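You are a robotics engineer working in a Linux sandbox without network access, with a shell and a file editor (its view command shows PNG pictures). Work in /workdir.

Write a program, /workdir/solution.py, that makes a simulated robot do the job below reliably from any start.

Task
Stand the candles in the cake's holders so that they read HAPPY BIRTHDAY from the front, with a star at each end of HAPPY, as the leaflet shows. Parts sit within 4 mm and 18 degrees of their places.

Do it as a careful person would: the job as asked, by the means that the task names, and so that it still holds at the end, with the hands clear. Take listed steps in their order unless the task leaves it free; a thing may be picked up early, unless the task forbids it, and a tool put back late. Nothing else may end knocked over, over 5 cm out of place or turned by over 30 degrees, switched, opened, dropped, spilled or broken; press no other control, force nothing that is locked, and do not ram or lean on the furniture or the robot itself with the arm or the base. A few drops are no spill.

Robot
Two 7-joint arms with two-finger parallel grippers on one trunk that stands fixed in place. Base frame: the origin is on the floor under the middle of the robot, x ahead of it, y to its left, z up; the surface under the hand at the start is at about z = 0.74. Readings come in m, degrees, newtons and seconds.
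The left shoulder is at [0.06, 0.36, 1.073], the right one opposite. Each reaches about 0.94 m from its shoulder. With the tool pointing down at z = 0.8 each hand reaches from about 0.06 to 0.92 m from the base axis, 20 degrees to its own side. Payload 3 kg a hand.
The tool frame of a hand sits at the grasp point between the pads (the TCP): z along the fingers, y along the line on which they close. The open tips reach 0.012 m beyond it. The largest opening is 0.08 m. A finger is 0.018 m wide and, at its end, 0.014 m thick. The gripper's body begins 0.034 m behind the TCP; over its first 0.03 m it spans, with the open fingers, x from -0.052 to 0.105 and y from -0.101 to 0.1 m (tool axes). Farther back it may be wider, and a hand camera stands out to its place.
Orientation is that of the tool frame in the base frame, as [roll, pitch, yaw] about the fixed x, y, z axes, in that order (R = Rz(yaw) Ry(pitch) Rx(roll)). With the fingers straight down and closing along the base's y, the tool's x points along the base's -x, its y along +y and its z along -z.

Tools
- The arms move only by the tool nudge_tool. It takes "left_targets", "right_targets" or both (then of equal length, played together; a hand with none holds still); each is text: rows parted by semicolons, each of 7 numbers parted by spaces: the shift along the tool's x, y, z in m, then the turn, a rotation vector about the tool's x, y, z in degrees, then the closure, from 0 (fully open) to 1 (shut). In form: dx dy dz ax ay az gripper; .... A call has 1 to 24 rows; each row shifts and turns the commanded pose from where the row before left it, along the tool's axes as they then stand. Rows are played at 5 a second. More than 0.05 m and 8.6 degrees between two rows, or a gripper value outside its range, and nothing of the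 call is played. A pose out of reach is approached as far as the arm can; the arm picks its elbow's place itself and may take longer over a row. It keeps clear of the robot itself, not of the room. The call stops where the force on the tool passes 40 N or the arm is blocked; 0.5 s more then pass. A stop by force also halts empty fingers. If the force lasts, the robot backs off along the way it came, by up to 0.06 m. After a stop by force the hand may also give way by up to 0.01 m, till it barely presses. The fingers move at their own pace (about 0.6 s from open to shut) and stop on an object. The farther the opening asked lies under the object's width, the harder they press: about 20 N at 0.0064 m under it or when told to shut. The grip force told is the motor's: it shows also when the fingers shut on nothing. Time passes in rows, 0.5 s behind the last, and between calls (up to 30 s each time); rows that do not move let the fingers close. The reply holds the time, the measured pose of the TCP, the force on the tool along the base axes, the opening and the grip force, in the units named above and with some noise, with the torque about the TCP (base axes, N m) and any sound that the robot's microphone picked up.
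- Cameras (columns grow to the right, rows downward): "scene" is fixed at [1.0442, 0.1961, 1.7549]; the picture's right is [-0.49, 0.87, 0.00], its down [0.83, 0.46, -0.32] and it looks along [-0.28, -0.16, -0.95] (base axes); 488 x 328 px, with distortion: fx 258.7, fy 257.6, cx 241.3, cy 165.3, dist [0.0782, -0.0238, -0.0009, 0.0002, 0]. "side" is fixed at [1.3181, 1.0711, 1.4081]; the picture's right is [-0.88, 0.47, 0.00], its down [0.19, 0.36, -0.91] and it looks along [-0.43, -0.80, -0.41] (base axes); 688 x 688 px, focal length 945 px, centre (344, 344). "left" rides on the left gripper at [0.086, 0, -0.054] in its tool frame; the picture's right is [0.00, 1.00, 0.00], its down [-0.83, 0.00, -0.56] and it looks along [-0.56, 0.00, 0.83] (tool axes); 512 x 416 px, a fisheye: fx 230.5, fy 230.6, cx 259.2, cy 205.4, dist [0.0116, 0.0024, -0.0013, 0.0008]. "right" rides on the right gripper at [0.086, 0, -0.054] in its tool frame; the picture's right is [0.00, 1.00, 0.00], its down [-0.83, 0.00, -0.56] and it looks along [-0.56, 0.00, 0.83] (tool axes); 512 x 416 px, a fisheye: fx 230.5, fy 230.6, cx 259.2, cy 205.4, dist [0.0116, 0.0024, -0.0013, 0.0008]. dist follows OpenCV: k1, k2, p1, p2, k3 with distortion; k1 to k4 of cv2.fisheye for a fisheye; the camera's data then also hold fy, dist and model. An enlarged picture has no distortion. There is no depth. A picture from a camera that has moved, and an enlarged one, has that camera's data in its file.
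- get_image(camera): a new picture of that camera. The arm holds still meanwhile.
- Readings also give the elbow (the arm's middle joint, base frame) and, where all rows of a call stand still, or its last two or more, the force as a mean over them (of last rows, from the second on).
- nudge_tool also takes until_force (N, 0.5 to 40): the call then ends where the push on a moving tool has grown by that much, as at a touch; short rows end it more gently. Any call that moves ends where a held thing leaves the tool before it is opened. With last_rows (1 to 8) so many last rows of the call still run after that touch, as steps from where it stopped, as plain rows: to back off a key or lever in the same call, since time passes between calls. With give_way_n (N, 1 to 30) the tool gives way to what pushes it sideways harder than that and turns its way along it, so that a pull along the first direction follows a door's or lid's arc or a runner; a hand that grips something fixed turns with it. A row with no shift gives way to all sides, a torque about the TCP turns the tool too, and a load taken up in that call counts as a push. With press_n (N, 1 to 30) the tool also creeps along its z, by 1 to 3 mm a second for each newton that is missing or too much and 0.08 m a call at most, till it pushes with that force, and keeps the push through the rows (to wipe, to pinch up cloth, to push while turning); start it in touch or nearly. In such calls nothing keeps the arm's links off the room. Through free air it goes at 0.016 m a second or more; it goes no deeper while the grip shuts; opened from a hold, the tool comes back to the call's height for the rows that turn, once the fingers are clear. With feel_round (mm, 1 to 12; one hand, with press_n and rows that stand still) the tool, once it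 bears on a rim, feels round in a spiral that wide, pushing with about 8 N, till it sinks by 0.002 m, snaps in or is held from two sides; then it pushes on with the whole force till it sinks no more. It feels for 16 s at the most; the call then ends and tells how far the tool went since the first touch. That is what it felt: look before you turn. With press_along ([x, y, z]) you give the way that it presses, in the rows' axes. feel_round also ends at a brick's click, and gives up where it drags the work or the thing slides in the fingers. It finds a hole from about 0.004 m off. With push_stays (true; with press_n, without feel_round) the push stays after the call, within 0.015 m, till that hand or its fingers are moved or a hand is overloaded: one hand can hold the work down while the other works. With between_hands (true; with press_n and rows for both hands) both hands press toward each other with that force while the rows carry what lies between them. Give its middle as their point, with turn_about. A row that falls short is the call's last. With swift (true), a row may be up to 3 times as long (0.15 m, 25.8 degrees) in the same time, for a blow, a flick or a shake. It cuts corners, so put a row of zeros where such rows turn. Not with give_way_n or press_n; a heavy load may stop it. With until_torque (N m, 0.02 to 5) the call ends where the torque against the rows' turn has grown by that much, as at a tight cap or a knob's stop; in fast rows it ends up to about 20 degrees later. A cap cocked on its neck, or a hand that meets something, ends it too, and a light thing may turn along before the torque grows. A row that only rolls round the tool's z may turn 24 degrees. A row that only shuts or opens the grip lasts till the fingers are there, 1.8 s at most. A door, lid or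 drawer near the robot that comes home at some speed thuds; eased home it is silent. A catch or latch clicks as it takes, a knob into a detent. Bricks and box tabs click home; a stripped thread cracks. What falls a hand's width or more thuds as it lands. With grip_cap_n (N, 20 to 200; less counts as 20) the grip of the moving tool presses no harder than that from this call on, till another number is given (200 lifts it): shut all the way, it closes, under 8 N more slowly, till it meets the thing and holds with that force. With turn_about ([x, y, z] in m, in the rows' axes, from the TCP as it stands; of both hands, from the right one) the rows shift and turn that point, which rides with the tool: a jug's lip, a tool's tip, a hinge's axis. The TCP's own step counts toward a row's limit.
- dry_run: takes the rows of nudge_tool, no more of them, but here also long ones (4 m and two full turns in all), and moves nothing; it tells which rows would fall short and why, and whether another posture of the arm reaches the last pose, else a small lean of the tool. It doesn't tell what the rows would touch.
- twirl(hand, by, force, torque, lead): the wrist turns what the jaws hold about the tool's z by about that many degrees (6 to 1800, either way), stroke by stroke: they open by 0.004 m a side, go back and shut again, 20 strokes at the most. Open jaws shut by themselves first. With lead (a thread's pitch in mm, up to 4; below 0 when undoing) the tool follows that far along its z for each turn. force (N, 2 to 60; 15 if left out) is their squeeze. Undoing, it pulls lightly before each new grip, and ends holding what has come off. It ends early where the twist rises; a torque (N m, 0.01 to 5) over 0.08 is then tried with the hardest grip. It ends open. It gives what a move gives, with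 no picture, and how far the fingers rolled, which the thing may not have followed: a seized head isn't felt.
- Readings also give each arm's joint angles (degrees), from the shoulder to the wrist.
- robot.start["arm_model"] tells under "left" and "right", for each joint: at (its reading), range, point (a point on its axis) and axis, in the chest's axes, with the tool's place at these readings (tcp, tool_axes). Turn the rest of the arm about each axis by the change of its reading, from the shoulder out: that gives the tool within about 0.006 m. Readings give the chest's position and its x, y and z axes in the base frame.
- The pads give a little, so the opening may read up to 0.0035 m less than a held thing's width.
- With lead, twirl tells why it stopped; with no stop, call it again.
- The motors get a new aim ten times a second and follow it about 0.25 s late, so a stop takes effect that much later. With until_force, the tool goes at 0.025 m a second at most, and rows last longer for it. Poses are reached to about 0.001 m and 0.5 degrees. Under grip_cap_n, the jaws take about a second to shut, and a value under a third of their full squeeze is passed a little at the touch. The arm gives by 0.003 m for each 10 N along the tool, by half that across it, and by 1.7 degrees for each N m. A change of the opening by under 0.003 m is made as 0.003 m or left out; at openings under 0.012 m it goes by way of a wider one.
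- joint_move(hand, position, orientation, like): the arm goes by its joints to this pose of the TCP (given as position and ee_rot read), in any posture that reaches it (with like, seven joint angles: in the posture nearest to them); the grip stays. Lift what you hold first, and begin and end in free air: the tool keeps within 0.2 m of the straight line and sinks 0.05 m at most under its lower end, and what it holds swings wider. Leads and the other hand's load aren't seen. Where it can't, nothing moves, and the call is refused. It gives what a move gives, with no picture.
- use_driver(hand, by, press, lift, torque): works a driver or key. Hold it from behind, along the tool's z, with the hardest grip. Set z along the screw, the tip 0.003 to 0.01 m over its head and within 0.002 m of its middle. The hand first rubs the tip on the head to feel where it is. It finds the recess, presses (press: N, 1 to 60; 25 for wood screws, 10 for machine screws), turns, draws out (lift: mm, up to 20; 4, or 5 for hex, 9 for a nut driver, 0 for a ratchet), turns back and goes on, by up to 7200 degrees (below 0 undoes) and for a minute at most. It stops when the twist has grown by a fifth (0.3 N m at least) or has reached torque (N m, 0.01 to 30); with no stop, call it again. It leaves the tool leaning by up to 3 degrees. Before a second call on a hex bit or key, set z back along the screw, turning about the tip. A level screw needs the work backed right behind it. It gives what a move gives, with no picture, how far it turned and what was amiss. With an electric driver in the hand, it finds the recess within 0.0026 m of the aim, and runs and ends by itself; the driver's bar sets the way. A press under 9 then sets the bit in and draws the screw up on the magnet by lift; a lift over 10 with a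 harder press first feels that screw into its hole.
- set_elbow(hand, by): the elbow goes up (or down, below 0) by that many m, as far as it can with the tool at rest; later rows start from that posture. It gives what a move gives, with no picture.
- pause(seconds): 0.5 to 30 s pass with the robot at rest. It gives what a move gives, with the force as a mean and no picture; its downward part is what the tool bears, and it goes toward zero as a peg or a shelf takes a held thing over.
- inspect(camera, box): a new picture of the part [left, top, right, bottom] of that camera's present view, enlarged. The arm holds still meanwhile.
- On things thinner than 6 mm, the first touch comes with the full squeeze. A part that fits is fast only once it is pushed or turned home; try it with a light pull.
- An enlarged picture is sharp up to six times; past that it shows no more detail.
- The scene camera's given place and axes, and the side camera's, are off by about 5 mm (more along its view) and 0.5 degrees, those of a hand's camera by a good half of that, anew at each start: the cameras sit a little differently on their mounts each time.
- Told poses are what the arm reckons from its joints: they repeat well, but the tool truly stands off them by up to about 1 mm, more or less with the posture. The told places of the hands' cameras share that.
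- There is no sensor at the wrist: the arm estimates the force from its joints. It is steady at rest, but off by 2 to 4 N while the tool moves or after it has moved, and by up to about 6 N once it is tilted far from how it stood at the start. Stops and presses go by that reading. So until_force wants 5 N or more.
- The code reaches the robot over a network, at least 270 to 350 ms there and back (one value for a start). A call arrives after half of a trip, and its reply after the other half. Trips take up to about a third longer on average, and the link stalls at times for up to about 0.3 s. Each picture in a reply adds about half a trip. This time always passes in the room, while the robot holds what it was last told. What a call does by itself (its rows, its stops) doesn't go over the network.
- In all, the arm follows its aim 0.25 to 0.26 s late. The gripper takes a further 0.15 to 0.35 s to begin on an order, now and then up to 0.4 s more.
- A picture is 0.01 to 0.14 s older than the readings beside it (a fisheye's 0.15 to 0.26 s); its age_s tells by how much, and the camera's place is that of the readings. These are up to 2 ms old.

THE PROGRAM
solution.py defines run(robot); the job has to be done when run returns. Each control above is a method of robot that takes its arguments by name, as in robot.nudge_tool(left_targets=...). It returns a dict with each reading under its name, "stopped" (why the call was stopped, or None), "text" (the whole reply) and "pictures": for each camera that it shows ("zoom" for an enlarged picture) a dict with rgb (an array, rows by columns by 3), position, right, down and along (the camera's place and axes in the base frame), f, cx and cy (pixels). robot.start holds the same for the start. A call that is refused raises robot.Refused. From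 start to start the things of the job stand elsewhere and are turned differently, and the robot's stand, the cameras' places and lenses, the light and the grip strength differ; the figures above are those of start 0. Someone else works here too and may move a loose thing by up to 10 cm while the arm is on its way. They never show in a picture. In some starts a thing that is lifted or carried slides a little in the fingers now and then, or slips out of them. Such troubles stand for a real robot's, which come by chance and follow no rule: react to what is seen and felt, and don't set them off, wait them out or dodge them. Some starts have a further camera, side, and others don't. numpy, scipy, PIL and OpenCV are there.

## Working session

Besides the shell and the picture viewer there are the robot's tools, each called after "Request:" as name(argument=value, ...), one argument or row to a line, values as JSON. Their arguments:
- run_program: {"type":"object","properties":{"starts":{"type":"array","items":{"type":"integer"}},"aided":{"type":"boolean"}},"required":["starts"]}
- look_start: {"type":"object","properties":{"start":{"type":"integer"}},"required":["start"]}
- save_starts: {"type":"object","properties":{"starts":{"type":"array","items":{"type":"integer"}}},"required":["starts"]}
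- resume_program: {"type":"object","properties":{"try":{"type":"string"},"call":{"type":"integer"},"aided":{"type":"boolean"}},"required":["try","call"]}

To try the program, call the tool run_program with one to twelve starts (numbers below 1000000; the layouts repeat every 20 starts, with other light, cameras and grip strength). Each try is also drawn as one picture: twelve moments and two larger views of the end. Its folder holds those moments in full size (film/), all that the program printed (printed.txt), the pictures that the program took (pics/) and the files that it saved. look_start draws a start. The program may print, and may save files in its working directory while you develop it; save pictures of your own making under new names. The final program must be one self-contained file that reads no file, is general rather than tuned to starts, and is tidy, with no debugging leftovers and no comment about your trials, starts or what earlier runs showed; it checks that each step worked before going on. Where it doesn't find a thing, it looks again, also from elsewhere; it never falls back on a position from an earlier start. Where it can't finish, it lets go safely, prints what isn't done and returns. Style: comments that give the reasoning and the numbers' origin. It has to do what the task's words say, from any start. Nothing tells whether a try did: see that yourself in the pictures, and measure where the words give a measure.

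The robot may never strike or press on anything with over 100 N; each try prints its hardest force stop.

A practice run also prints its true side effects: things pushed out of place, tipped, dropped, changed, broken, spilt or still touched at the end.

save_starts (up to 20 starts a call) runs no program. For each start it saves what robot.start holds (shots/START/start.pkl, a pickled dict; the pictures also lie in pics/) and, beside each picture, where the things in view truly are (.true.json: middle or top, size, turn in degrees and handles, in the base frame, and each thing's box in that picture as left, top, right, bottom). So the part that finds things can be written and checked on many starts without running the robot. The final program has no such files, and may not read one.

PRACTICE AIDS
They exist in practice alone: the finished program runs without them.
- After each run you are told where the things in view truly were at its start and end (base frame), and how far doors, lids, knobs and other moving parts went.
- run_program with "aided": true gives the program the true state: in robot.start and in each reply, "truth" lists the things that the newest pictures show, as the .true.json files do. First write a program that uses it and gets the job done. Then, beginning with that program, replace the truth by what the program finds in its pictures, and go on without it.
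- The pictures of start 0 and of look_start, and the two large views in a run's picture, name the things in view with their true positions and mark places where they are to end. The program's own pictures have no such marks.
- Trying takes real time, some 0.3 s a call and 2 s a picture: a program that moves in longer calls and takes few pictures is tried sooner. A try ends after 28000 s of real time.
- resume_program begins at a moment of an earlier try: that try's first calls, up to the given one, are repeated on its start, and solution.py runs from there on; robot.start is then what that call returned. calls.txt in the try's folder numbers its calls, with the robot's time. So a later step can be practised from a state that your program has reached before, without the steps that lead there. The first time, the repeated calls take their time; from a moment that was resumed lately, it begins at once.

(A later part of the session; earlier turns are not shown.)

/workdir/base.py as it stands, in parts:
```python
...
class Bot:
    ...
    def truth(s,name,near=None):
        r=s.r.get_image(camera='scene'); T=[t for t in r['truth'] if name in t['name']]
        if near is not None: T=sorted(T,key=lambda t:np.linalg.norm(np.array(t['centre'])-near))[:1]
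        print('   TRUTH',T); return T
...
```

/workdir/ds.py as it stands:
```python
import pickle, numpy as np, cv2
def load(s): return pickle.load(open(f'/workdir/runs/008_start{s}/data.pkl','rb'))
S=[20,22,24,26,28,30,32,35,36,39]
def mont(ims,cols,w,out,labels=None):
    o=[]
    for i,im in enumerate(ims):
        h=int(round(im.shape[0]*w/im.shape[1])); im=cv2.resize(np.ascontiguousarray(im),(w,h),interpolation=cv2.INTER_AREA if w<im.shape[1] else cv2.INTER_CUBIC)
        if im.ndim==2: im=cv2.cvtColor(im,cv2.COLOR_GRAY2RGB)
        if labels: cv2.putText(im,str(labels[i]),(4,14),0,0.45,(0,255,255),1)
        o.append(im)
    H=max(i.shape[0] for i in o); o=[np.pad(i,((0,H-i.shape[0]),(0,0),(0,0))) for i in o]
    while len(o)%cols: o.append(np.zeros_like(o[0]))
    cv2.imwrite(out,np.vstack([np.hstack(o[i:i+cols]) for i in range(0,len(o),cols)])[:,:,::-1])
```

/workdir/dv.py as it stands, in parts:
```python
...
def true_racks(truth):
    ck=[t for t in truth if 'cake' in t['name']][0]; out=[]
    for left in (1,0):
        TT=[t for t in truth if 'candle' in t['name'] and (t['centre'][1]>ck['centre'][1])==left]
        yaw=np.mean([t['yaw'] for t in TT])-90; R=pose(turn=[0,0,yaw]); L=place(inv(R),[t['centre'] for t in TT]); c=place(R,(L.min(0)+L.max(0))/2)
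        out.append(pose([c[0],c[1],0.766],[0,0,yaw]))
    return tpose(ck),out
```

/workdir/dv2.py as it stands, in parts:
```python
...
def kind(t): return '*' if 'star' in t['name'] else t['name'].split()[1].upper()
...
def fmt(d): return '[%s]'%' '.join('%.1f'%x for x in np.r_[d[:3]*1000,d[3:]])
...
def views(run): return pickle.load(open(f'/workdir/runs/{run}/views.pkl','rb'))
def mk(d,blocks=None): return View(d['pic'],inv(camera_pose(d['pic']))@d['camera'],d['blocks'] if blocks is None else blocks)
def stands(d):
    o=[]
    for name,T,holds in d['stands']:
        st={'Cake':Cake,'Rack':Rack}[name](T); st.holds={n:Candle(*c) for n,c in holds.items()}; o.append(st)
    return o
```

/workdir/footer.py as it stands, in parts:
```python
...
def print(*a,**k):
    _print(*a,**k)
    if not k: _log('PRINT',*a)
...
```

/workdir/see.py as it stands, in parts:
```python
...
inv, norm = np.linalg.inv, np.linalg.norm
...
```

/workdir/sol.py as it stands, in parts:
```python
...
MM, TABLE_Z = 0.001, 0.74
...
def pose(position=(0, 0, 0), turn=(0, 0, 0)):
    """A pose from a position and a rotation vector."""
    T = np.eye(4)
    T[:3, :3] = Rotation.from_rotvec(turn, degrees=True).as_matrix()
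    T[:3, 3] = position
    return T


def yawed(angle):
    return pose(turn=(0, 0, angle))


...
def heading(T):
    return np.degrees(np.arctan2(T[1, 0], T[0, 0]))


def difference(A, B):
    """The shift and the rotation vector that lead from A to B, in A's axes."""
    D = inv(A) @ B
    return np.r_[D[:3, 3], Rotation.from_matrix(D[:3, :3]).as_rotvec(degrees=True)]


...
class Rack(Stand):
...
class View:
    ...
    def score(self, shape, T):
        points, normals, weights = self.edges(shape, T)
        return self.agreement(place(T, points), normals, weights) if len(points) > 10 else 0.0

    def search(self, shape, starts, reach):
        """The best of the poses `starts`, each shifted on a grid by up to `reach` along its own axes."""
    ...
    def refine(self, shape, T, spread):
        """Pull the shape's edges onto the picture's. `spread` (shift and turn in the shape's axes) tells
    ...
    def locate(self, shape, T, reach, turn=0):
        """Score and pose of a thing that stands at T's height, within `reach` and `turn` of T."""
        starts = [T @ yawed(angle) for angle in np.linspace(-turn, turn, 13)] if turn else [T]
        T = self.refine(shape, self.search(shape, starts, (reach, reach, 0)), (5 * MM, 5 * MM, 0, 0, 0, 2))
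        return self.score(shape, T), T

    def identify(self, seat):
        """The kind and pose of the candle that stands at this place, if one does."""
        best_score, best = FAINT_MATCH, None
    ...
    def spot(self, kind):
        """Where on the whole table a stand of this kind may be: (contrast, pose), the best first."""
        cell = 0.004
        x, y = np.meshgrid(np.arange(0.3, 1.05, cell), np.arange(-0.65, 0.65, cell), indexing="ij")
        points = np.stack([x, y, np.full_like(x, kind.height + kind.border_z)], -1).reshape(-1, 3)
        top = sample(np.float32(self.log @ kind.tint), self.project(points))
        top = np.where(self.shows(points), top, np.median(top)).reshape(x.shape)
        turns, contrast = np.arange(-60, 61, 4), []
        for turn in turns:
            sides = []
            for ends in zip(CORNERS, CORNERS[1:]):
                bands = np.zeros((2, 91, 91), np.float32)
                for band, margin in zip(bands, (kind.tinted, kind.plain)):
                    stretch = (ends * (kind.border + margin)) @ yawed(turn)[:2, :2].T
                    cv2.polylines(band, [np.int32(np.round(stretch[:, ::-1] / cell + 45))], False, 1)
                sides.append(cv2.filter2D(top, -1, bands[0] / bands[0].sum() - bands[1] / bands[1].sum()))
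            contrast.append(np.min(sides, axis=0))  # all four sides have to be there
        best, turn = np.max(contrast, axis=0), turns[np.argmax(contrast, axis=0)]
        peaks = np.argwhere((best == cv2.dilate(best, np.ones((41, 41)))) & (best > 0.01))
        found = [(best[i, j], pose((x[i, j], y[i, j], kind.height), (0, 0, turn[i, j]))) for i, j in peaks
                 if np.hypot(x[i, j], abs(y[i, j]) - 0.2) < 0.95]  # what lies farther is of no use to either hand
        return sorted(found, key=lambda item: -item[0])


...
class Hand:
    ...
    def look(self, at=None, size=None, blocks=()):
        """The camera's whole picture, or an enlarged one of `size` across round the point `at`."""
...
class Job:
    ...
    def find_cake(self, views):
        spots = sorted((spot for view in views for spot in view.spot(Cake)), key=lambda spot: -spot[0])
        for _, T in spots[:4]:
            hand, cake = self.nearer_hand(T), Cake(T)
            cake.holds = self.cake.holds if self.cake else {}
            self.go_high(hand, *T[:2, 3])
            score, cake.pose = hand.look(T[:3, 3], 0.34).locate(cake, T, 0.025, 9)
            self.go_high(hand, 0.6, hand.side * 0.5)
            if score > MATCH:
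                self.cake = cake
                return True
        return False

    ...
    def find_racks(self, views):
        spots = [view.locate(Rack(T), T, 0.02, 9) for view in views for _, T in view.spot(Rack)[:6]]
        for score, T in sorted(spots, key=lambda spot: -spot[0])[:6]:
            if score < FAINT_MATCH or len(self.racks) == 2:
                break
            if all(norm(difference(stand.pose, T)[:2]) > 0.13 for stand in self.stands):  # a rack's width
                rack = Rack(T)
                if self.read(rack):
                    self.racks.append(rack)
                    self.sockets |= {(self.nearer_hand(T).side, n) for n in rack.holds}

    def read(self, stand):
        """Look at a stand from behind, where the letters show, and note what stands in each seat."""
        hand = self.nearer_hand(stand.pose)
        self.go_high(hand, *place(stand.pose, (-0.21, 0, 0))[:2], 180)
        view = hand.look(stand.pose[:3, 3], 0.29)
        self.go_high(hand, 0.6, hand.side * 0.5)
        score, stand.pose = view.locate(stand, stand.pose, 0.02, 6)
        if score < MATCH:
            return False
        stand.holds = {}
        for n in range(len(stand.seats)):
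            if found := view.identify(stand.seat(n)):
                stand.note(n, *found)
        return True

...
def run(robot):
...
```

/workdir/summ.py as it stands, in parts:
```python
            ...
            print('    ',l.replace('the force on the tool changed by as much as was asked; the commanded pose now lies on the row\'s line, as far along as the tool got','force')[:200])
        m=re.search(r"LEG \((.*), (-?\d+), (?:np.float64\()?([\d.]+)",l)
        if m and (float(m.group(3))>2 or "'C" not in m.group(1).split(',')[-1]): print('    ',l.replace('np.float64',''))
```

View /workdir/my/a.png

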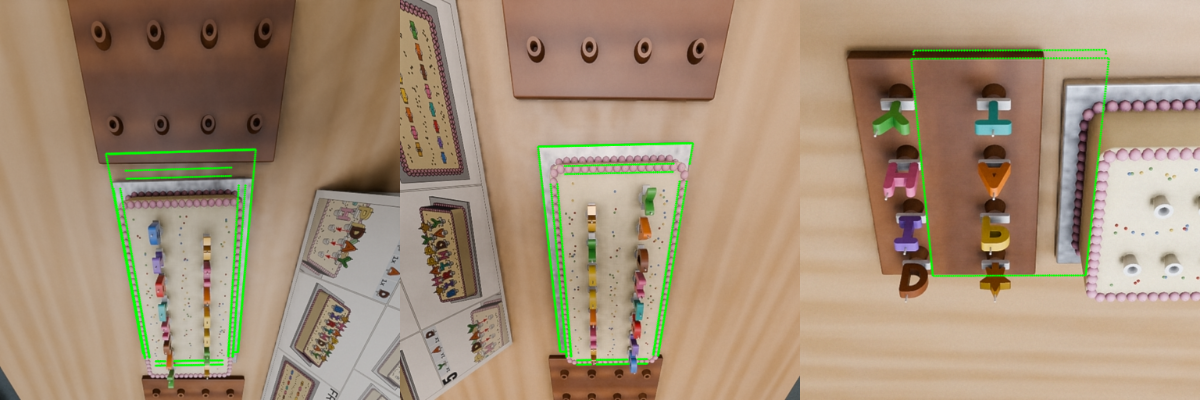

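```bash
cd /workdir && cat > u19.py <<'EOF'
# far views: offsets of the rough guesses, and what a wider search makes of them
from dv2 import *
import sys, util
from dv import true_racks
from multiprocessing import Pool
def loc(v,st,T,reach,turn):
    starts=[T@yawed(a) for a in np.linspace(-turn,turn,13)]
    T=v.refine(st,v.search(st,starts,(*reach,0)),(5*MM,5*MM,0,0,0,2)); return v.score(st,T),T
def one(run):
    C,RK=true_racks(util.truth(int(run.split('start')[1])%20)); V=views(run); out=[]
    for i,d in enumerate(V):
        if d['size'] not in (0.29,0.34): continue
        R=min([C,*RK],key=lambda R:norm(R[:2,3]-d['at'][:2])); off=(d['at']-R[:3,3])[:2]
        key='top' if d['size']>0.3 else 'cake' if R is C else 'rack'
        st=(Cake if R is C else Rack)(None); T0=pose((*d['at'][:2],R[2,3]),(0,0,heading(R)+3)); st.pose=T0
        if R is C and d['stands'] and d['stands'][0][0]=='Cake': st.holds=stands(d)[0].holds
        sc,T=loc(mk(d),st,T0,(0.03,0.09) if key=='top' else (0.03,0.06),9)
        out.append((key,run[4:],d['call'],np.round(off*1000),round(sc,2),difference(R,T)))
    return out
if __name__=='__main__':
    with Pool(2) as p: O=sum(p.map(one,sys.argv[1:]),[])
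    for key in('top','cake','rack'):
        L=[o for o in O if o[0]==key]; print(key,len(L),'scores',np.sort([o[4] for o in L])[:8])
        for o in sorted(L,key=lambda o:-norm(o[3]))[:7]: print('   off',*o[1:5],fmt(o[5]))
        for o in sorted(L,key=lambda o:-norm(o[5][:2]))[:4]: print('   err',*o[1:5],fmt(o[5]))
EOF
export OMP_NUM_THREADS=1 OPENBLAS_NUM_THREADS=1; time python3 u19.py $(ls runs | grep -E "^01[45678]")
```

```text
top 83 scores [0.28 0.28 0.28 0.31 0.31 0.31 0.31 0.31]
   off start210 373 [-21. -82.] 0.45 [-0.0 0.2 0.0 0.0 0.0 -0.6]
   off start210 376 [-25.  54.] 0.48 [-0.3 -0.0 0.0 0.0 0.0 -0.1]
   off start40 352 [-6. 42.] 0.42 [-0.8 0.9 0.0 0.0 0.0 -0.2]
   off start200 351 [-2. 42.] 0.46 [0.2 0.3 0.0 0.0 0.0 -0.4]
   off start210 391 [-29. -30.] 0.33 [-0.7 -11.3 0.0 0.0 0.0 -0.6]
   off start42 351 [-3. 40.] 0.42 [-0.1 0.5 0.0 0.0 0.0 0.2]
   off start202 351 [-3. 40.] 0.52 [2.3 1.3 0.0 0.0 0.0 0.2]
   err start210 391 [-29. -30.] 0.33 [-0.7 -11.3 0.0 0.0 0.0 -0.6]
   err start61 12 [-7.  1.] 0.37 [-5.3 -9.6 0.0 0.0 0.0 -0.0]
   err start512733 12 [-5.  4.] 0.32 [1.4 9.5 0.0 0.0 0.0 -0.5]
   err start3049 12 [-5.  1.] 0.32 [-0.1 9.5 0.0 0.0 0.0 0.0]
cake 83 scores [0.18 0.27 0.35 0.37 0.37 0.37 0.37 0.37]
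   off start210 39 [-471.    1.] 0.18 [-463.4 37.8 0.0 0.0 0.0 -1.0]
   off start210 379 [-1. 41.] 0.27 [-1.5 39.0 0.0 0.0 0.0 -0.2]
   off start40 355 [-1. 32.] 0.4 [-1.4 1.3 0.0 0.0 0.0 -0.2]
   off start200 354 [ 0. 32.] 0.41 [-1.2 0.6 0.0 0.0 0.0 -0.5]
   off start42 354 [ 2. 21.] 0.37 [-1.7 2.1 0.0 0.0 0.0 0.2]
   off start210 394 [ -8. -19.] 0.35 [-1.4 1.3 0.0 0.0 0.0 -0.2]
   off start40 373 [-20.   1.] 0.38 [-1.3 1.4 0.0 0.0 0.0 -0.2]
   err start210 39 [-471.    1.] 0.18 [-463.4 37.8 0.0 0.0 0.0 -1.0]
   err start210 379 [-1. 41.] 0.27 [-1.5 39.0 0.0 0.0 0.0 -0.2]
   err start105 33 [ 0. -0.] 0.41 [-1.2 3.7 0.0 0.0 0.0 0.7]
   err start105 336 [ 1. -0.] 0.41 [-1.1 3.7 0.0 0.0 0.0 0.8]
rack 95 scores [0.48 0.5  0.5  0.5  0.5  0.5  0.51 0.51]
   off start130 39 [ 2. 40.] 0.54 [0.3 0.4 0.0 0.0 0.0 0.2]
   off start61 145 [ 2. 18.] 0.55 [1.5 0.6 0.0 0.0 0.0 -0.1]
   off start61 245 [ 2. 18.] 0.57 [1.7 -0.2 0.0 0.0 0.0 0.1]
   off start61 326 [ 3. 17.] 0.56 [1.6 -0.5 0.0 0.0 0.0 0.3]
   off start210 42 [ 1. 15.] 0.54 [0.2 -2.1 0.0 0.0 0.0 -0.3]
   off start130 36 [-1.  8.] 0.62 [0.4 0.6 0.0 0.0 0.0 -0.3]
   off start61 36 [-7.  0.] 0.61 [-0.3 1.0 0.0 0.0 0.0 0.1]
   err start65 367 [-5. -0.] 0.57 [-3.5 3.1 0.0 0.0 0.0 0.3]
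   err start202 40 [2. 3.] 0.54 [0.6 -4.6 0.0 0.0 0.0 -0.6]
   err start65 242 [-4.  0.] 0.57 [-3.2 3.2 0.0 0.0 0.0 0.3]
   err start105 39 [1. 0.] 0.64 [-0.3 4.0 0.0 0.0 0.0 0.6]
real	3m42.221s
user	6m55.697s
sys	0m5.502s
```

```bash
cd /workdir && cp sol.py my/sol_v3.py && python3 - <<'EOF'
s=open('sol.py').read()
def rep(a,b):
    global s
    assert s.count(a)==1,(s.count(a),a)
    s=s.replace(a,b)
rep('''(5 * MM, 5 * MM, 0, 0, 0, 2))
        return self.score(shape, T), T
''','''(5 * MM, 5 * MM, 0, 0, 0, 2))
        if reach > 0.02:  # so wide a search is coarse, and may have settled on the edge next to the right one
            return self.locate(shape, T, 0.02)
        return self.score(shape, T), T
''')
rep('''        """Where on the whole table a stand of this kind may be: (contrast, pose), the best first."""
''','''        """Where on the whole table a stand of this kind may be: (contrast, pose), the best first.
        Where the fingers or the candles hide an end of it, that may be off by 80 mm."""
''')
rep('''        found = [(best[i, j], pose((x[i, j], y[i, j], kind.height), (0, 0, turn[i, j]))) for i, j in peaks
                 if np.hypot(x[i, j], abs(y[i, j]) - 0.2) < 0.95]  # what lies farther is of no use to either hand
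''','''        # Nearer than 0.4, a stand would overhang the table; farther than 0.95, it is of no use to either hand.
        found = [(best[i, j], pose((x[i, j], y[i, j], kind.height), (0, 0, turn[i, j]))) for i, j in peaks
                 if x[i, j] > 0.4 and np.hypot(x[i, j], abs(y[i, j]) - 0.2) < 0.95]
''')
rep("hand.look(T[:3, 3], 0.34).locate(cake, T, 0.025, 9)","hand.look(T[:3, 3], 0.42).locate(cake, T, 0.09, 9)")
rep("view.locate(Rack(T), T, 0.02, 9) for view","view.locate(Rack(T), T, 0.06, 9) for view")
rep("view.locate(stand, stand.pose, 0.02, 6)","view.locate(stand, stand.pose, 0.06, 6)")
open('sol.py','w').write(s)
EOF
cat > u20.py <<'EOF'
from dv2 import *
import sys, util
from dv import true_racks
from multiprocessing import Pool
def one(run):
    C,RK=true_racks(util.truth(int(run.split('start')[1])%20)); V=views(run); out=[]; wide=[]
    for i,d in enumerate(V):
        if i<2:
            v=mk(d); wide+=[v.locate(Rack(T),T,0.06,9) for _,T in v.spot(Rack)[:6]]
        if d['size'] not in (0.29,0.34,0.42): continue
        R=min([C,*RK],key=lambda R:norm(R[:2,3]-d['at'][:2])); off=(d['at']-R[:3,3])[:2]
        key='top' if d['size']>0.3 else 'cake' if R is C else 'rack'
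        if key=='rack' and d['call']>45 or norm(off)>0.2: continue
        st=(Cake if R is C else Rack)(None); T0=pose((*d['at'][:2],R[2,3]),(0,0,heading(R)+3)); st.pose=T0
        if R is C and d['stands'] and d['stands'][0][0]=='Cake': st.holds=stands(d)[0].holds
        sc,T=mk(d).locate(st,T0,*((0.09,9) if key=='top' else (0.06,6)))
        out.append((key,run[4:],d['call'],np.round(off*1000),round(sc,2),difference(R,T)))
    best=[max([(round(s,2),int(1000*norm(difference(R,T)[:2]))) for s,T in wide if norm(difference(R,T)[:2])<0.06],default=(0,0)) for R in RK]
    false=max([round(s,2) for s,T in wide if min(norm(difference(R,T)[:2]) for R in [C,*RK])>0.13],default=0)
    out.append(('wide',run[4:],best,false))
    return out
if __name__=='__main__':
    with Pool(2) as p: O=sum(p.map(one,sys.argv[1:]),[])
    for key in('top','cake','rack'):
        L=[o for o in O if o[0]==key]; print(key,len(L),'scores',np.sort([o[4] for o in L])[:8])
        for o in sorted(L,key=lambda o:-norm(o[5][:2]))[:3]: print('   err',*o[1:5],fmt(o[5]))
    W=[o for o in O if o[0]=='wide']
    for o in sorted(W,key=lambda o:min(o[2])[0]-o[3])[:5]: print(str(o).replace('np.float64',''))
    print('worst offset',max(b[1] for o in W for b in o[2]))
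EOF
export OMP_NUM_THREADS=1 OPENBLAS_NUM_THREADS=1; time python3 u20.py $(ls runs | grep -E "^01[4568]")
```

```text
top 69 scores [0.29 0.31 0.31 0.31 0.32 0.32 0.33 0.33]
   err start107 12 [-3. -1.] 0.36 [-4.1 10.5 0.0 0.0 0.0 -0.2]
   err start3049 12 [-5.  1.] 0.32 [-0.1 -7.1 0.0 0.0 0.0 -0.0]
   err start101 12 [-7. -3.] 0.33 [-5.0 2.7 0.0 0.0 0.0 0.5]
cake 68 scores [0.27 0.35 0.37 0.37 0.37 0.37 0.37 0.38]
   err start210 379 [-1. 41.] 0.27 [-1.4 39.1 0.0 0.0 0.0 -0.2]
   err start105 33 [ 0. -0.] 0.41 [-1.2 3.7 0.0 0.0 0.0 0.8]
   err start105 336 [ 1. -0.] 0.41 [-1.1 3.7 0.0 0.0 0.0 0.8]
rack 64 scores [0.52 0.52 0.53 0.53 0.54 0.54 0.54 0.54]
   err start105 39 [1. 0.] 0.64 [-0.3 4.0 0.0 0.0 0.0 0.6]
   err start119 36 [ 2. -3.] 0.62 [1.9 3.1 0.0 0.0 0.0 0.2]
   err start202 37 [2. 6.] 0.66 [2.4 1.7 0.0 0.0 0.0 -0.3]
('wide', 'start130', [((0.49), 8), ((0.21), 38)], (0.34))
('wide', 'start210', [((0.51), 2), ((0.22), 14)], (0.35))
('wide', 'start888888', [((0.54), 4), ((0.43), 2)], (0.33))
('wide', 'start90417', [((0.51), 5), ((0.47), 2)], (0.37))
('wide', 'start111', [((0.59), 3), ((0.41), 4)], (0.3))
worst offset 38
real	7m11.601s
user	13m44.177s
sys	0m24.027s
```

```bash
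cd /workdir; cat mk.sh; wc -l sol.py; sed -n 1,330p sol.py
```

```text
#!/bin/sh
# mk.sh dev -> with logging footer; mk.sh -> clean
if [ "$1" = dev ]; then cat sol.py footer.py > solution.py; else cp sol.py solution.py; fi
960 sol.py
"""Stand the letter candles in the cake's holders, so that they read HAPPY BIRTHDAY.

The hand cameras find the cake, the racks and the candles by laying models of their edges on the
pictures. A candle is pinched by its faces from above, carried upright, and let go with its pin most
of the way down the holder. Before each grasp and each insertion the hand looks again from close by,
and afterwards it looks whether the candle sits. Lengths are in m and angles in degrees.
"""

from collections import Counter, namedtuple
from contextlib import suppress
from itertools import product

import cv2
import numpy as np
from numpy.linalg import inv, norm
from scipy.ndimage import gaussian_filter1d
from scipy.optimize import least_squares
from scipy.spatial.distance import cdist
from scipy.spatial.transform import Rotation

MM, TABLE_Z = 0.001, 0.74
X_AXIS, Y_AXIS, Z_AXIS = np.eye(3)

# The holders are numbered from the left as seen from the front, the back row first.
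TEXT = "*HAPPY*" + "BIRTHDAY"
# The leaflet's steps: HAPPY, the stars, BIRTH, DAY.
ORDER = (1, 2, 3, 4, 5, 0, 6, 7, 8, 9, 10, 11, 12, 13, 14)


class Trouble(Exception):
    """Something isn't as it was last seen, so the table has to be looked over again."""


# ---------------------------------------------------------------- poses (4 x 4 matrices)


def pose(position=(0, 0, 0), turn=(0, 0, 0)):
    """A pose from a position and a rotation vector."""
    T = np.eye(4)
    T[:3, :3] = Rotation.from_rotvec(turn, degrees=True).as_matrix()
    T[:3, 3] = position
    return T


def yawed(angle):
    return pose(turn=(0, 0, angle))


def raised(T, height):
    return pose((0, 0, height)) @ T


def swung(turn, height):
    """A turn about the point at this height on the z axis."""
    return pose((0, 0, height), turn) @ pose((0, 0, -height))


def place(T, points):
    return np.asarray(points) @ T[:3, :3].T + T[:3, 3]


def heading(T):
    return np.degrees(np.arctan2(T[1, 0], T[0, 0]))


def difference(A, B):
    """The shift and the rotation vector that lead from A to B, in A's axes."""
    D = inv(A) @ B
    return np.r_[D[:3, 3], Rotation.from_matrix(D[:3, :3]).as_rotvec(degrees=True)]


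def unit(v):
    return v / np.maximum(norm(v, axis=-1, keepdims=True), 1e-12)


def hidden(points, eye, blocks):
    """Which points lie behind or in one of the blocks: (pose, lower corner, upper corner)."""
    result = np.zeros(len(points), bool)
    for T, *corners in blocks:
        start, end = place(inv(T), points), place(inv(T), eye)
        crossing = (np.array(corners)[:, None] - start) / (end - start + 1e-12)
        enter, leave = crossing.min(0).max(1), crossing.max(0).min(1)
        result |= (enter < leave) & (leave > 0) & (enter < 1)
    return result


# ---------------------------------------------------------------- shapes
# A shape tells which of its edges an eye sees, as rows of point and tangent in its own frame.
# All sizes of the parts were measured in enlarged pictures.

EDGE_STEP = 0.8 * MM
CORNERS = np.array([(1, 1), (1, -1), (-1, -1), (-1, 1), (1, 1)])


def line(a, b, step=EDGE_STEP):
    n = max(1, round(norm(b - a) / step))
    return np.c_[a + np.outer((np.arange(n) + 0.5) / n, b - a), np.tile(unit(b - a), (n, 1))]


def rectangle(half, z, step):
    corners = np.c_[CORNERS * half, [z] * 5]
    return [line(a, b, step) for a, b in zip(corners, corners[1:])]


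def plate(half, bottom, top, eye):
    """The level edges of a board, as far as the board doesn't hide them itself."""
    edges = np.vstack(rectangle(half, top, 2 * MM) + rectangle(half, bottom, 2 * MM))
    inner = np.eye(4), (*-np.array(half) + MM, bottom), (*np.array(half) - MM, top - MM)
    return edges[~hidden(edges[:, :3], eye, [inner])]


def rims(seats):
    """The top of a holder or socket is a ring, 14 mm across with a funnel of 8 mm."""
    t = np.linspace(0, 2 * np.pi, 20, endpoint=False)
    out, along = np.c_[np.cos(t), np.sin(t), 0 * t], np.c_[-np.sin(t), np.cos(t), 0 * t]
    return np.vstack([np.c_[seat + radius * out, along] for seat in seats for radius in (7 * MM, 4 * MM)])


def bowl(start, top, bottom, width=None):
    """The right half of an ellipse, as a stroke of a letter."""
    t, half = np.linspace(0, np.pi, 25), (top - bottom) / 2
    return list(zip(start + (width or half) * np.sin(t), bottom + half + half * np.cos(t)))


# Centre lines of the letters' strokes: mm to the right of and above the middle of the foot's underside.
LOW, TOP = 6.8, 31.8
STROKES = {
    "H": [[(-8, LOW), (-8, TOP)], [(8, LOW), (8, TOP)], [(-8, 19.6), (8, 19.6)]],
    "A": [[(-9, LOW), (0, TOP), (9, LOW)], [(-6.3, 13.9), (6.3, 13.9)]],
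    "P": [[(-7, LOW), (-7, TOP), *bowl(1, TOP, 17.6), (-7, 17.6)]],
    "Y": [[(-9, TOP), (0, 19.2), (9, TOP)], [(0, 19.2), (0, LOW)]],
    "B": [[(-7, LOW), (-7, TOP), *bowl(0.3, TOP, 19.6), (-7, 19.6), *bowl(2, 19.6, LOW), (-7, LOW)]],
    "I": [[(-6, TOP), (6, TOP)], [(0, TOP), (0, LOW)], [(-6, LOW), (6, LOW)]],
    "R": [[(-7, LOW), (-7, TOP), *bowl(0.85, TOP, 18.3), (-7, 18.3)], [(0.4, 18.3), (8.5, LOW)]],
    "T": [[(-8.7, TOP), (8.7, TOP)], [(0, TOP), (0, LOW)]],
    "D": [[(-7.2, LOW), (-7.2, TOP), *bowl(-1.5, TOP, LOW, 9.8), (-7.2, LOW)]],
}
HALF_STAR = [(0, 34), (3.4, 25), (11.6, 24.9), (5.6, 18.4), (7, 9), (1.6, 12.4), (1.6, 3.7)]
FOOT = [(-10.7, 1.5), (10.7, 1.5), (10.7, 2.8), (-10.7, 2.8)]
WICK_AT = {"H": -8, "Y": -9, "P": -3.3, "B": -3.3, "R": -3.1, "D": -3.7}
HUES = {"R": 2, "D": 24, "A": 25, "*": 34, "P": 44, "Y": 96, "T": 172, "B": 211, "I": 277, "H": 345}
HALF_THICK, LETTER_TOP, WICK_TOP, PIN_LENGTH = 3.95 * MM, 35 * MM, 42 * MM, 12 * MM
CANDLE_BOX = (-HALF_THICK, -12.5 * MM, 0), (HALF_THICK, 12.5 * MM, LETTER_TOP)


class CandleShape:
    """A letter on a white foot, with a wick. Frame: x out of its face, z up from the foot's underside."""

    CELL, ORIGIN, SIZE = 0.05 * MM, np.array([-16, -2]) * MM, (640, 800)  # the grid it is drawn on

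    def __init__(self, kind):
        if kind == "*":
            letter = self.draw([HALF_STAR + [(-w, u) for w, u in HALF_STAR[::-1]]], 1.1, filled=True)
        else:
            letter = self.draw(STROKES[kind], 3.2)
        foot = self.draw([FOOT], 1.5, filled=True)
        self.hue, self.wick = HUES[kind], WICK_AT.get(kind, 0) * MM * Y_AXIS
        self.core = cv2.erode(letter | foot, np.ones((9, 9), np.uint8))
        self.loops = [*self.outlines(letter, HALF_THICK), *self.outlines(foot, HALF_THICK - 0.2 * MM)]
        cells = 30 * np.argwhere(cv2.erode(letter, np.ones((50, 50), np.uint8))[::30, ::30])[:, ::-1]
        self.wax = np.c_[np.zeros(len(cells)), cells * self.CELL + self.ORIGIN]

    def draw(self, strokes, radius, filled=False):
        drawing = np.zeros(self.SIZE[::-1], np.uint8)
        cells = [np.int32(np.round((np.array(stroke) * MM - self.ORIGIN) / self.CELL)) for stroke in strokes]
        if filled:
            cv2.fillPoly(drawing, cells, 1)
        return cv2.polylines(drawing, cells, filled, 1, round(2 * radius * MM / self.CELL))

    def outlines(self, drawing, half_thick):
        for contour in cv2.findContours(drawing, cv2.RETR_LIST, cv2.CHAIN_APPROX_NONE)[0]:
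            flat = gaussian_filter1d(contour[:, 0] * self.CELL + self.ORIGIN, 6, axis=0, mode="wrap")[::2]
            points = np.c_[np.zeros(len(flat)), flat]
            yield np.c_[points, unit(np.roll(points, -1, 0) - np.roll(points, 1, 0))], half_thick

    def edges(self, eye):
        parts = []
        for loop, half_thick in self.loops:
            across = np.r_[half_thick, np.zeros(5)]
            parts += [loop[::8] + across, loop[::8] - across]
            # Where the narrow side turns away from the eye, its horizon runs across the thickness.
            facing = np.cross(loop[:, 3:], eye - loop[:, :3])[:, 0] > 0
            parts += [line((p - across)[:3], (p + across)[:3]) for p in loop[facing != np.roll(facing, 1)]]
        aside = 0.6 * MM * unit(np.cross(eye - self.wick, Z_AXIS))
        base, tip = self.wick + (LETTER_TOP + MM) * Z_AXIS, self.wick + WICK_TOP * Z_AXIS
        end = tip + np.cross(aside, Z_AXIS)
        parts += [line(base + aside, tip + aside), line(base - aside, tip - aside), line(end - aside, end + aside)]
        edges = np.vstack(parts)
        # An edge is out of sight if the walk from it toward the eye leads through the candle.
        walk = edges[:, None, :3] + unit(eye - edges[:, None, :3]) * np.arange(0.5, 42, 0.8)[:, None] * MM
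        cell = np.clip(np.int32((walk[..., 1:] - self.ORIGIN) / self.CELL), 0, np.subtract(self.SIZE, 1))
        return edges[~((abs(walk[..., 0]) < HALF_THICK) & (self.core[cell[..., 1], cell[..., 0]] > 0)).any(1)]


CANDLES = {kind: CandleShape(kind) for kind in HUES}
# A candle in a seat: its turn from facing the stand's front, and how far it seems to be off the seat's axis.
Candle = namedtuple("Candle", "kind turn offset")


class Stand:
    """The cake or a rack, with the candles in its seats. Frame: x to the front, z = 0 at the seats' rims."""

    def __init__(self, T):
        self.pose, self.holds = T, {}

    def seat(self, n, turn=0):
        return self.pose @ pose(self.seats[n], (0, 0, turn))

    def candle(self, n):
        return self.seat(n, self.holds[n].turn)

    def note(self, n, kind, T):
        off = difference(self.seat(n), T)
        self.holds[n] = Candle(kind, off[5], norm(off[:2]))

    def blocks(self, but=None):
        return [(self.candle(n), *CANDLE_BOX) for n in self.holds if n != but]

    def edges(self, eye):
        # From afar a socket's rim doesn't show, brown on brown, and a candle may stand on any holder.
        edges = np.vstack(self.outlines(eye) + ([rims(self.seats)] if eye[2] < 0.25 else []))
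        return edges[~hidden(place(self.pose, edges[:, :3]), place(self.pose, eye), self.blocks())]

    def summits(self, but=None):
        """Points that a hand coming from above would meet first."""
        points = [place(self.pose, np.vstack(rectangle(self.border, self.border_z + 6 * MM, 0.01))[:, :3])]
        for n in self.holds.keys() - {but}:
            tops = [(0, w * MM, LETTER_TOP) for w in (-11, 0, 11)]
            points.append(place(self.candle(n), [*tops, CANDLES[self.holds[n].kind].wick + WICK_TOP * Z_AXIS]))
        return np.vstack(points)


class Cake(Stand):
    height = TABLE_Z + 0.078  # of the holders' rims
    seats = np.array([(-0.030, (i - 3) * 0.031, 0) for i in range(7)]
                     + [(0.028, (i - 3.5) * 0.031, 0) for i in range(8)])
    border, border_z = np.array([0.0705, 0.1355]), -0.011  # the middles of the pink beads round the top
    # From afar: more magenta (red and blue over green) on the border than 15 mm inside it.
    tint, tinted, plain = np.array([0.5, -1, 0.5]), 0, -0.015

    def outlines(self, eye):
        board = plate((0.093, 0.158), TABLE_Z - self.height, -0.068, eye)
        sponge = np.eye(4), (*-self.border - 0.003, -0.07), (*self.border + 0.003, self.border_z + 0.003)
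        edges = [board[~hidden(board[:, :3], eye, [sponge])]]
        for row in rectangle(self.border, self.border_z, 0.002):
            # A row of beads passes for a tube of 3.7 mm radius with a horizon on each side.
            sideways = np.r_[3.7 * MM * unit(np.cross(eye - row[0, :3], row[0, 3:])), np.zeros(3)]
            edges += [row[6:-6] + sideways, row[6:-6] - sideways]  # less the round corners
        return edges


class Rack(Stand):
    height = TABLE_Z + 0.026
    seats = np.array([(x, y, 0) for y in (-0.034, 0.034) for x in (-0.081, -0.027, 0.027, 0.081)])
    border, border_z = np.array([0.110, 0.0697]), -0.013  # the edge of the board's top
    # From afar: darker and redder 10 mm inside the border than 10 mm outside it.
    tint, tinted, plain = np.array([0.5, -1, 0]), -0.01, 0.01

    def outlines(self, eye):
        return [plate(self.border, TABLE_Z - self.height, self.border_z, eye)]


# ---------------------------------------------------------------- pictures

# Neighbouring edge points share their errors, so a whole outline counts as 60 readings to a pixel.
EDGE_TRUST = 60
# A model that lies right scores 0.35 to 0.6 (see View.agreement), one that lies elsewhere about 0.1.
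# Small things far off score 0.3 only; a candle in the fingers, large and sharp, 0.4 or more.
CLOSE_MATCH, MATCH, FAINT_MATCH = 0.3, 0.25, 0.18
FIELD = 61  # the fisheye's picture fades to black 63 degrees off its axis


def sample(image, uv):
    """The image's values at pixel places in an array of any shape; zero outside."""
    flat = np.float32(uv.reshape(-1, 2))
    padded = np.pad(flat, ((0, -len(flat) % 1024), (0, 0))).reshape(-1, 1024, 2)
    values = cv2.remap(image, padded, None, cv2.INTER_LINEAR)
    return values.reshape(-1, *image.shape[2:])[: len(flat)].reshape(*uv.shape[:-1], *image.shape[2:])


def camera_pose(picture):
    T = pose(picture["position"])
    T[:3, :3] = np.transpose([picture["right"], picture["down"], picture["along"]])
    return T


def project(picture, camera, points):
    """Pixel places of points for a hand's camera: a fisheye, or without distortion when enlarged."""
    local = (points - camera[:3, 3]) @ camera[:3, :3]
    xy = local[..., :2] / np.maximum(local[..., 2:], 1e-3)
    if picture.get("model") == "fisheye":
        radius = norm(xy, axis=-1, keepdims=True) + 1e-9
        angle = np.arctan(radius)
        xy = xy * angle * np.polyval([*picture["dist"][::-1], 1], angle**2) / radius
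    return xy * (picture["f"], picture.get("fy", picture["f"])) + (picture["cx"], picture["cy"])


class View:
    """A picture in which shapes are sought. `blocks` stand in the line of sight."""

    def __init__(self, picture, correction, blocks):
        self.picture, self.blocks = picture, blocks
        self.camera = camera_pose(picture) @ correction
        self.eye = self.camera[:3, 3]
        # In logarithms an edge is as strong in a shadow as in the light; the 25 tames the grain in black.
        self.log = np.log(np.float32(picture["rgb"]) + 25)
        grey = self.log.mean(2, keepdims=True)
        channels = cv2.GaussianBlur(np.dstack([grey, 1.5 * (self.log - grey)]), (0, 0), 1.0)
        gx, gy = (cv2.Sobel(channels, -1, *order, scale=1 / 8) for order in ((1, 0), (0, 1)))
        xx, xy, yy = (gx * gx).sum(2), (gx * gy).sum(2), (gy * gy).sum(2)
        self.tensor = np.dstack([xx, 2 * xy, yy])
        self.grain = 6 * float(np.median(xx + yy)) + 1e-5  # most pixels lie on no edge
        # The edges' direction as a vector of twice their angle: of length 1 on a clear edge, 0 in mere grain.
        strongest = cv2.dilate(xx + yy, np.ones((5, 5)))
        self.direction = np.dstack([xx - yy, 2 * xy]) / (strongest + self.grain)[..., None]

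    def project(self, points):
        return project(self.picture, self.camera, points)

    def pixel_size(self, T):
        return norm(T[:3, 3] - self.eye) / self.picture["f"]

    def shows(self, points):
        uv = self.project(points)
        inside = ((uv > 4) & (uv < np.array(self.log.shape[1::-1]) - 5)).all(1)
        inside &= unit(points - self.eye) @ self.camera[:3, 2] > np.cos(np.radians(FIELD))
        return inside & ~hidden(points, self.eye, self.blocks)

    def edges(self, shape, T):
        """The shape's edge points in sight (in its frame), their normals in the picture, their weights."""
```

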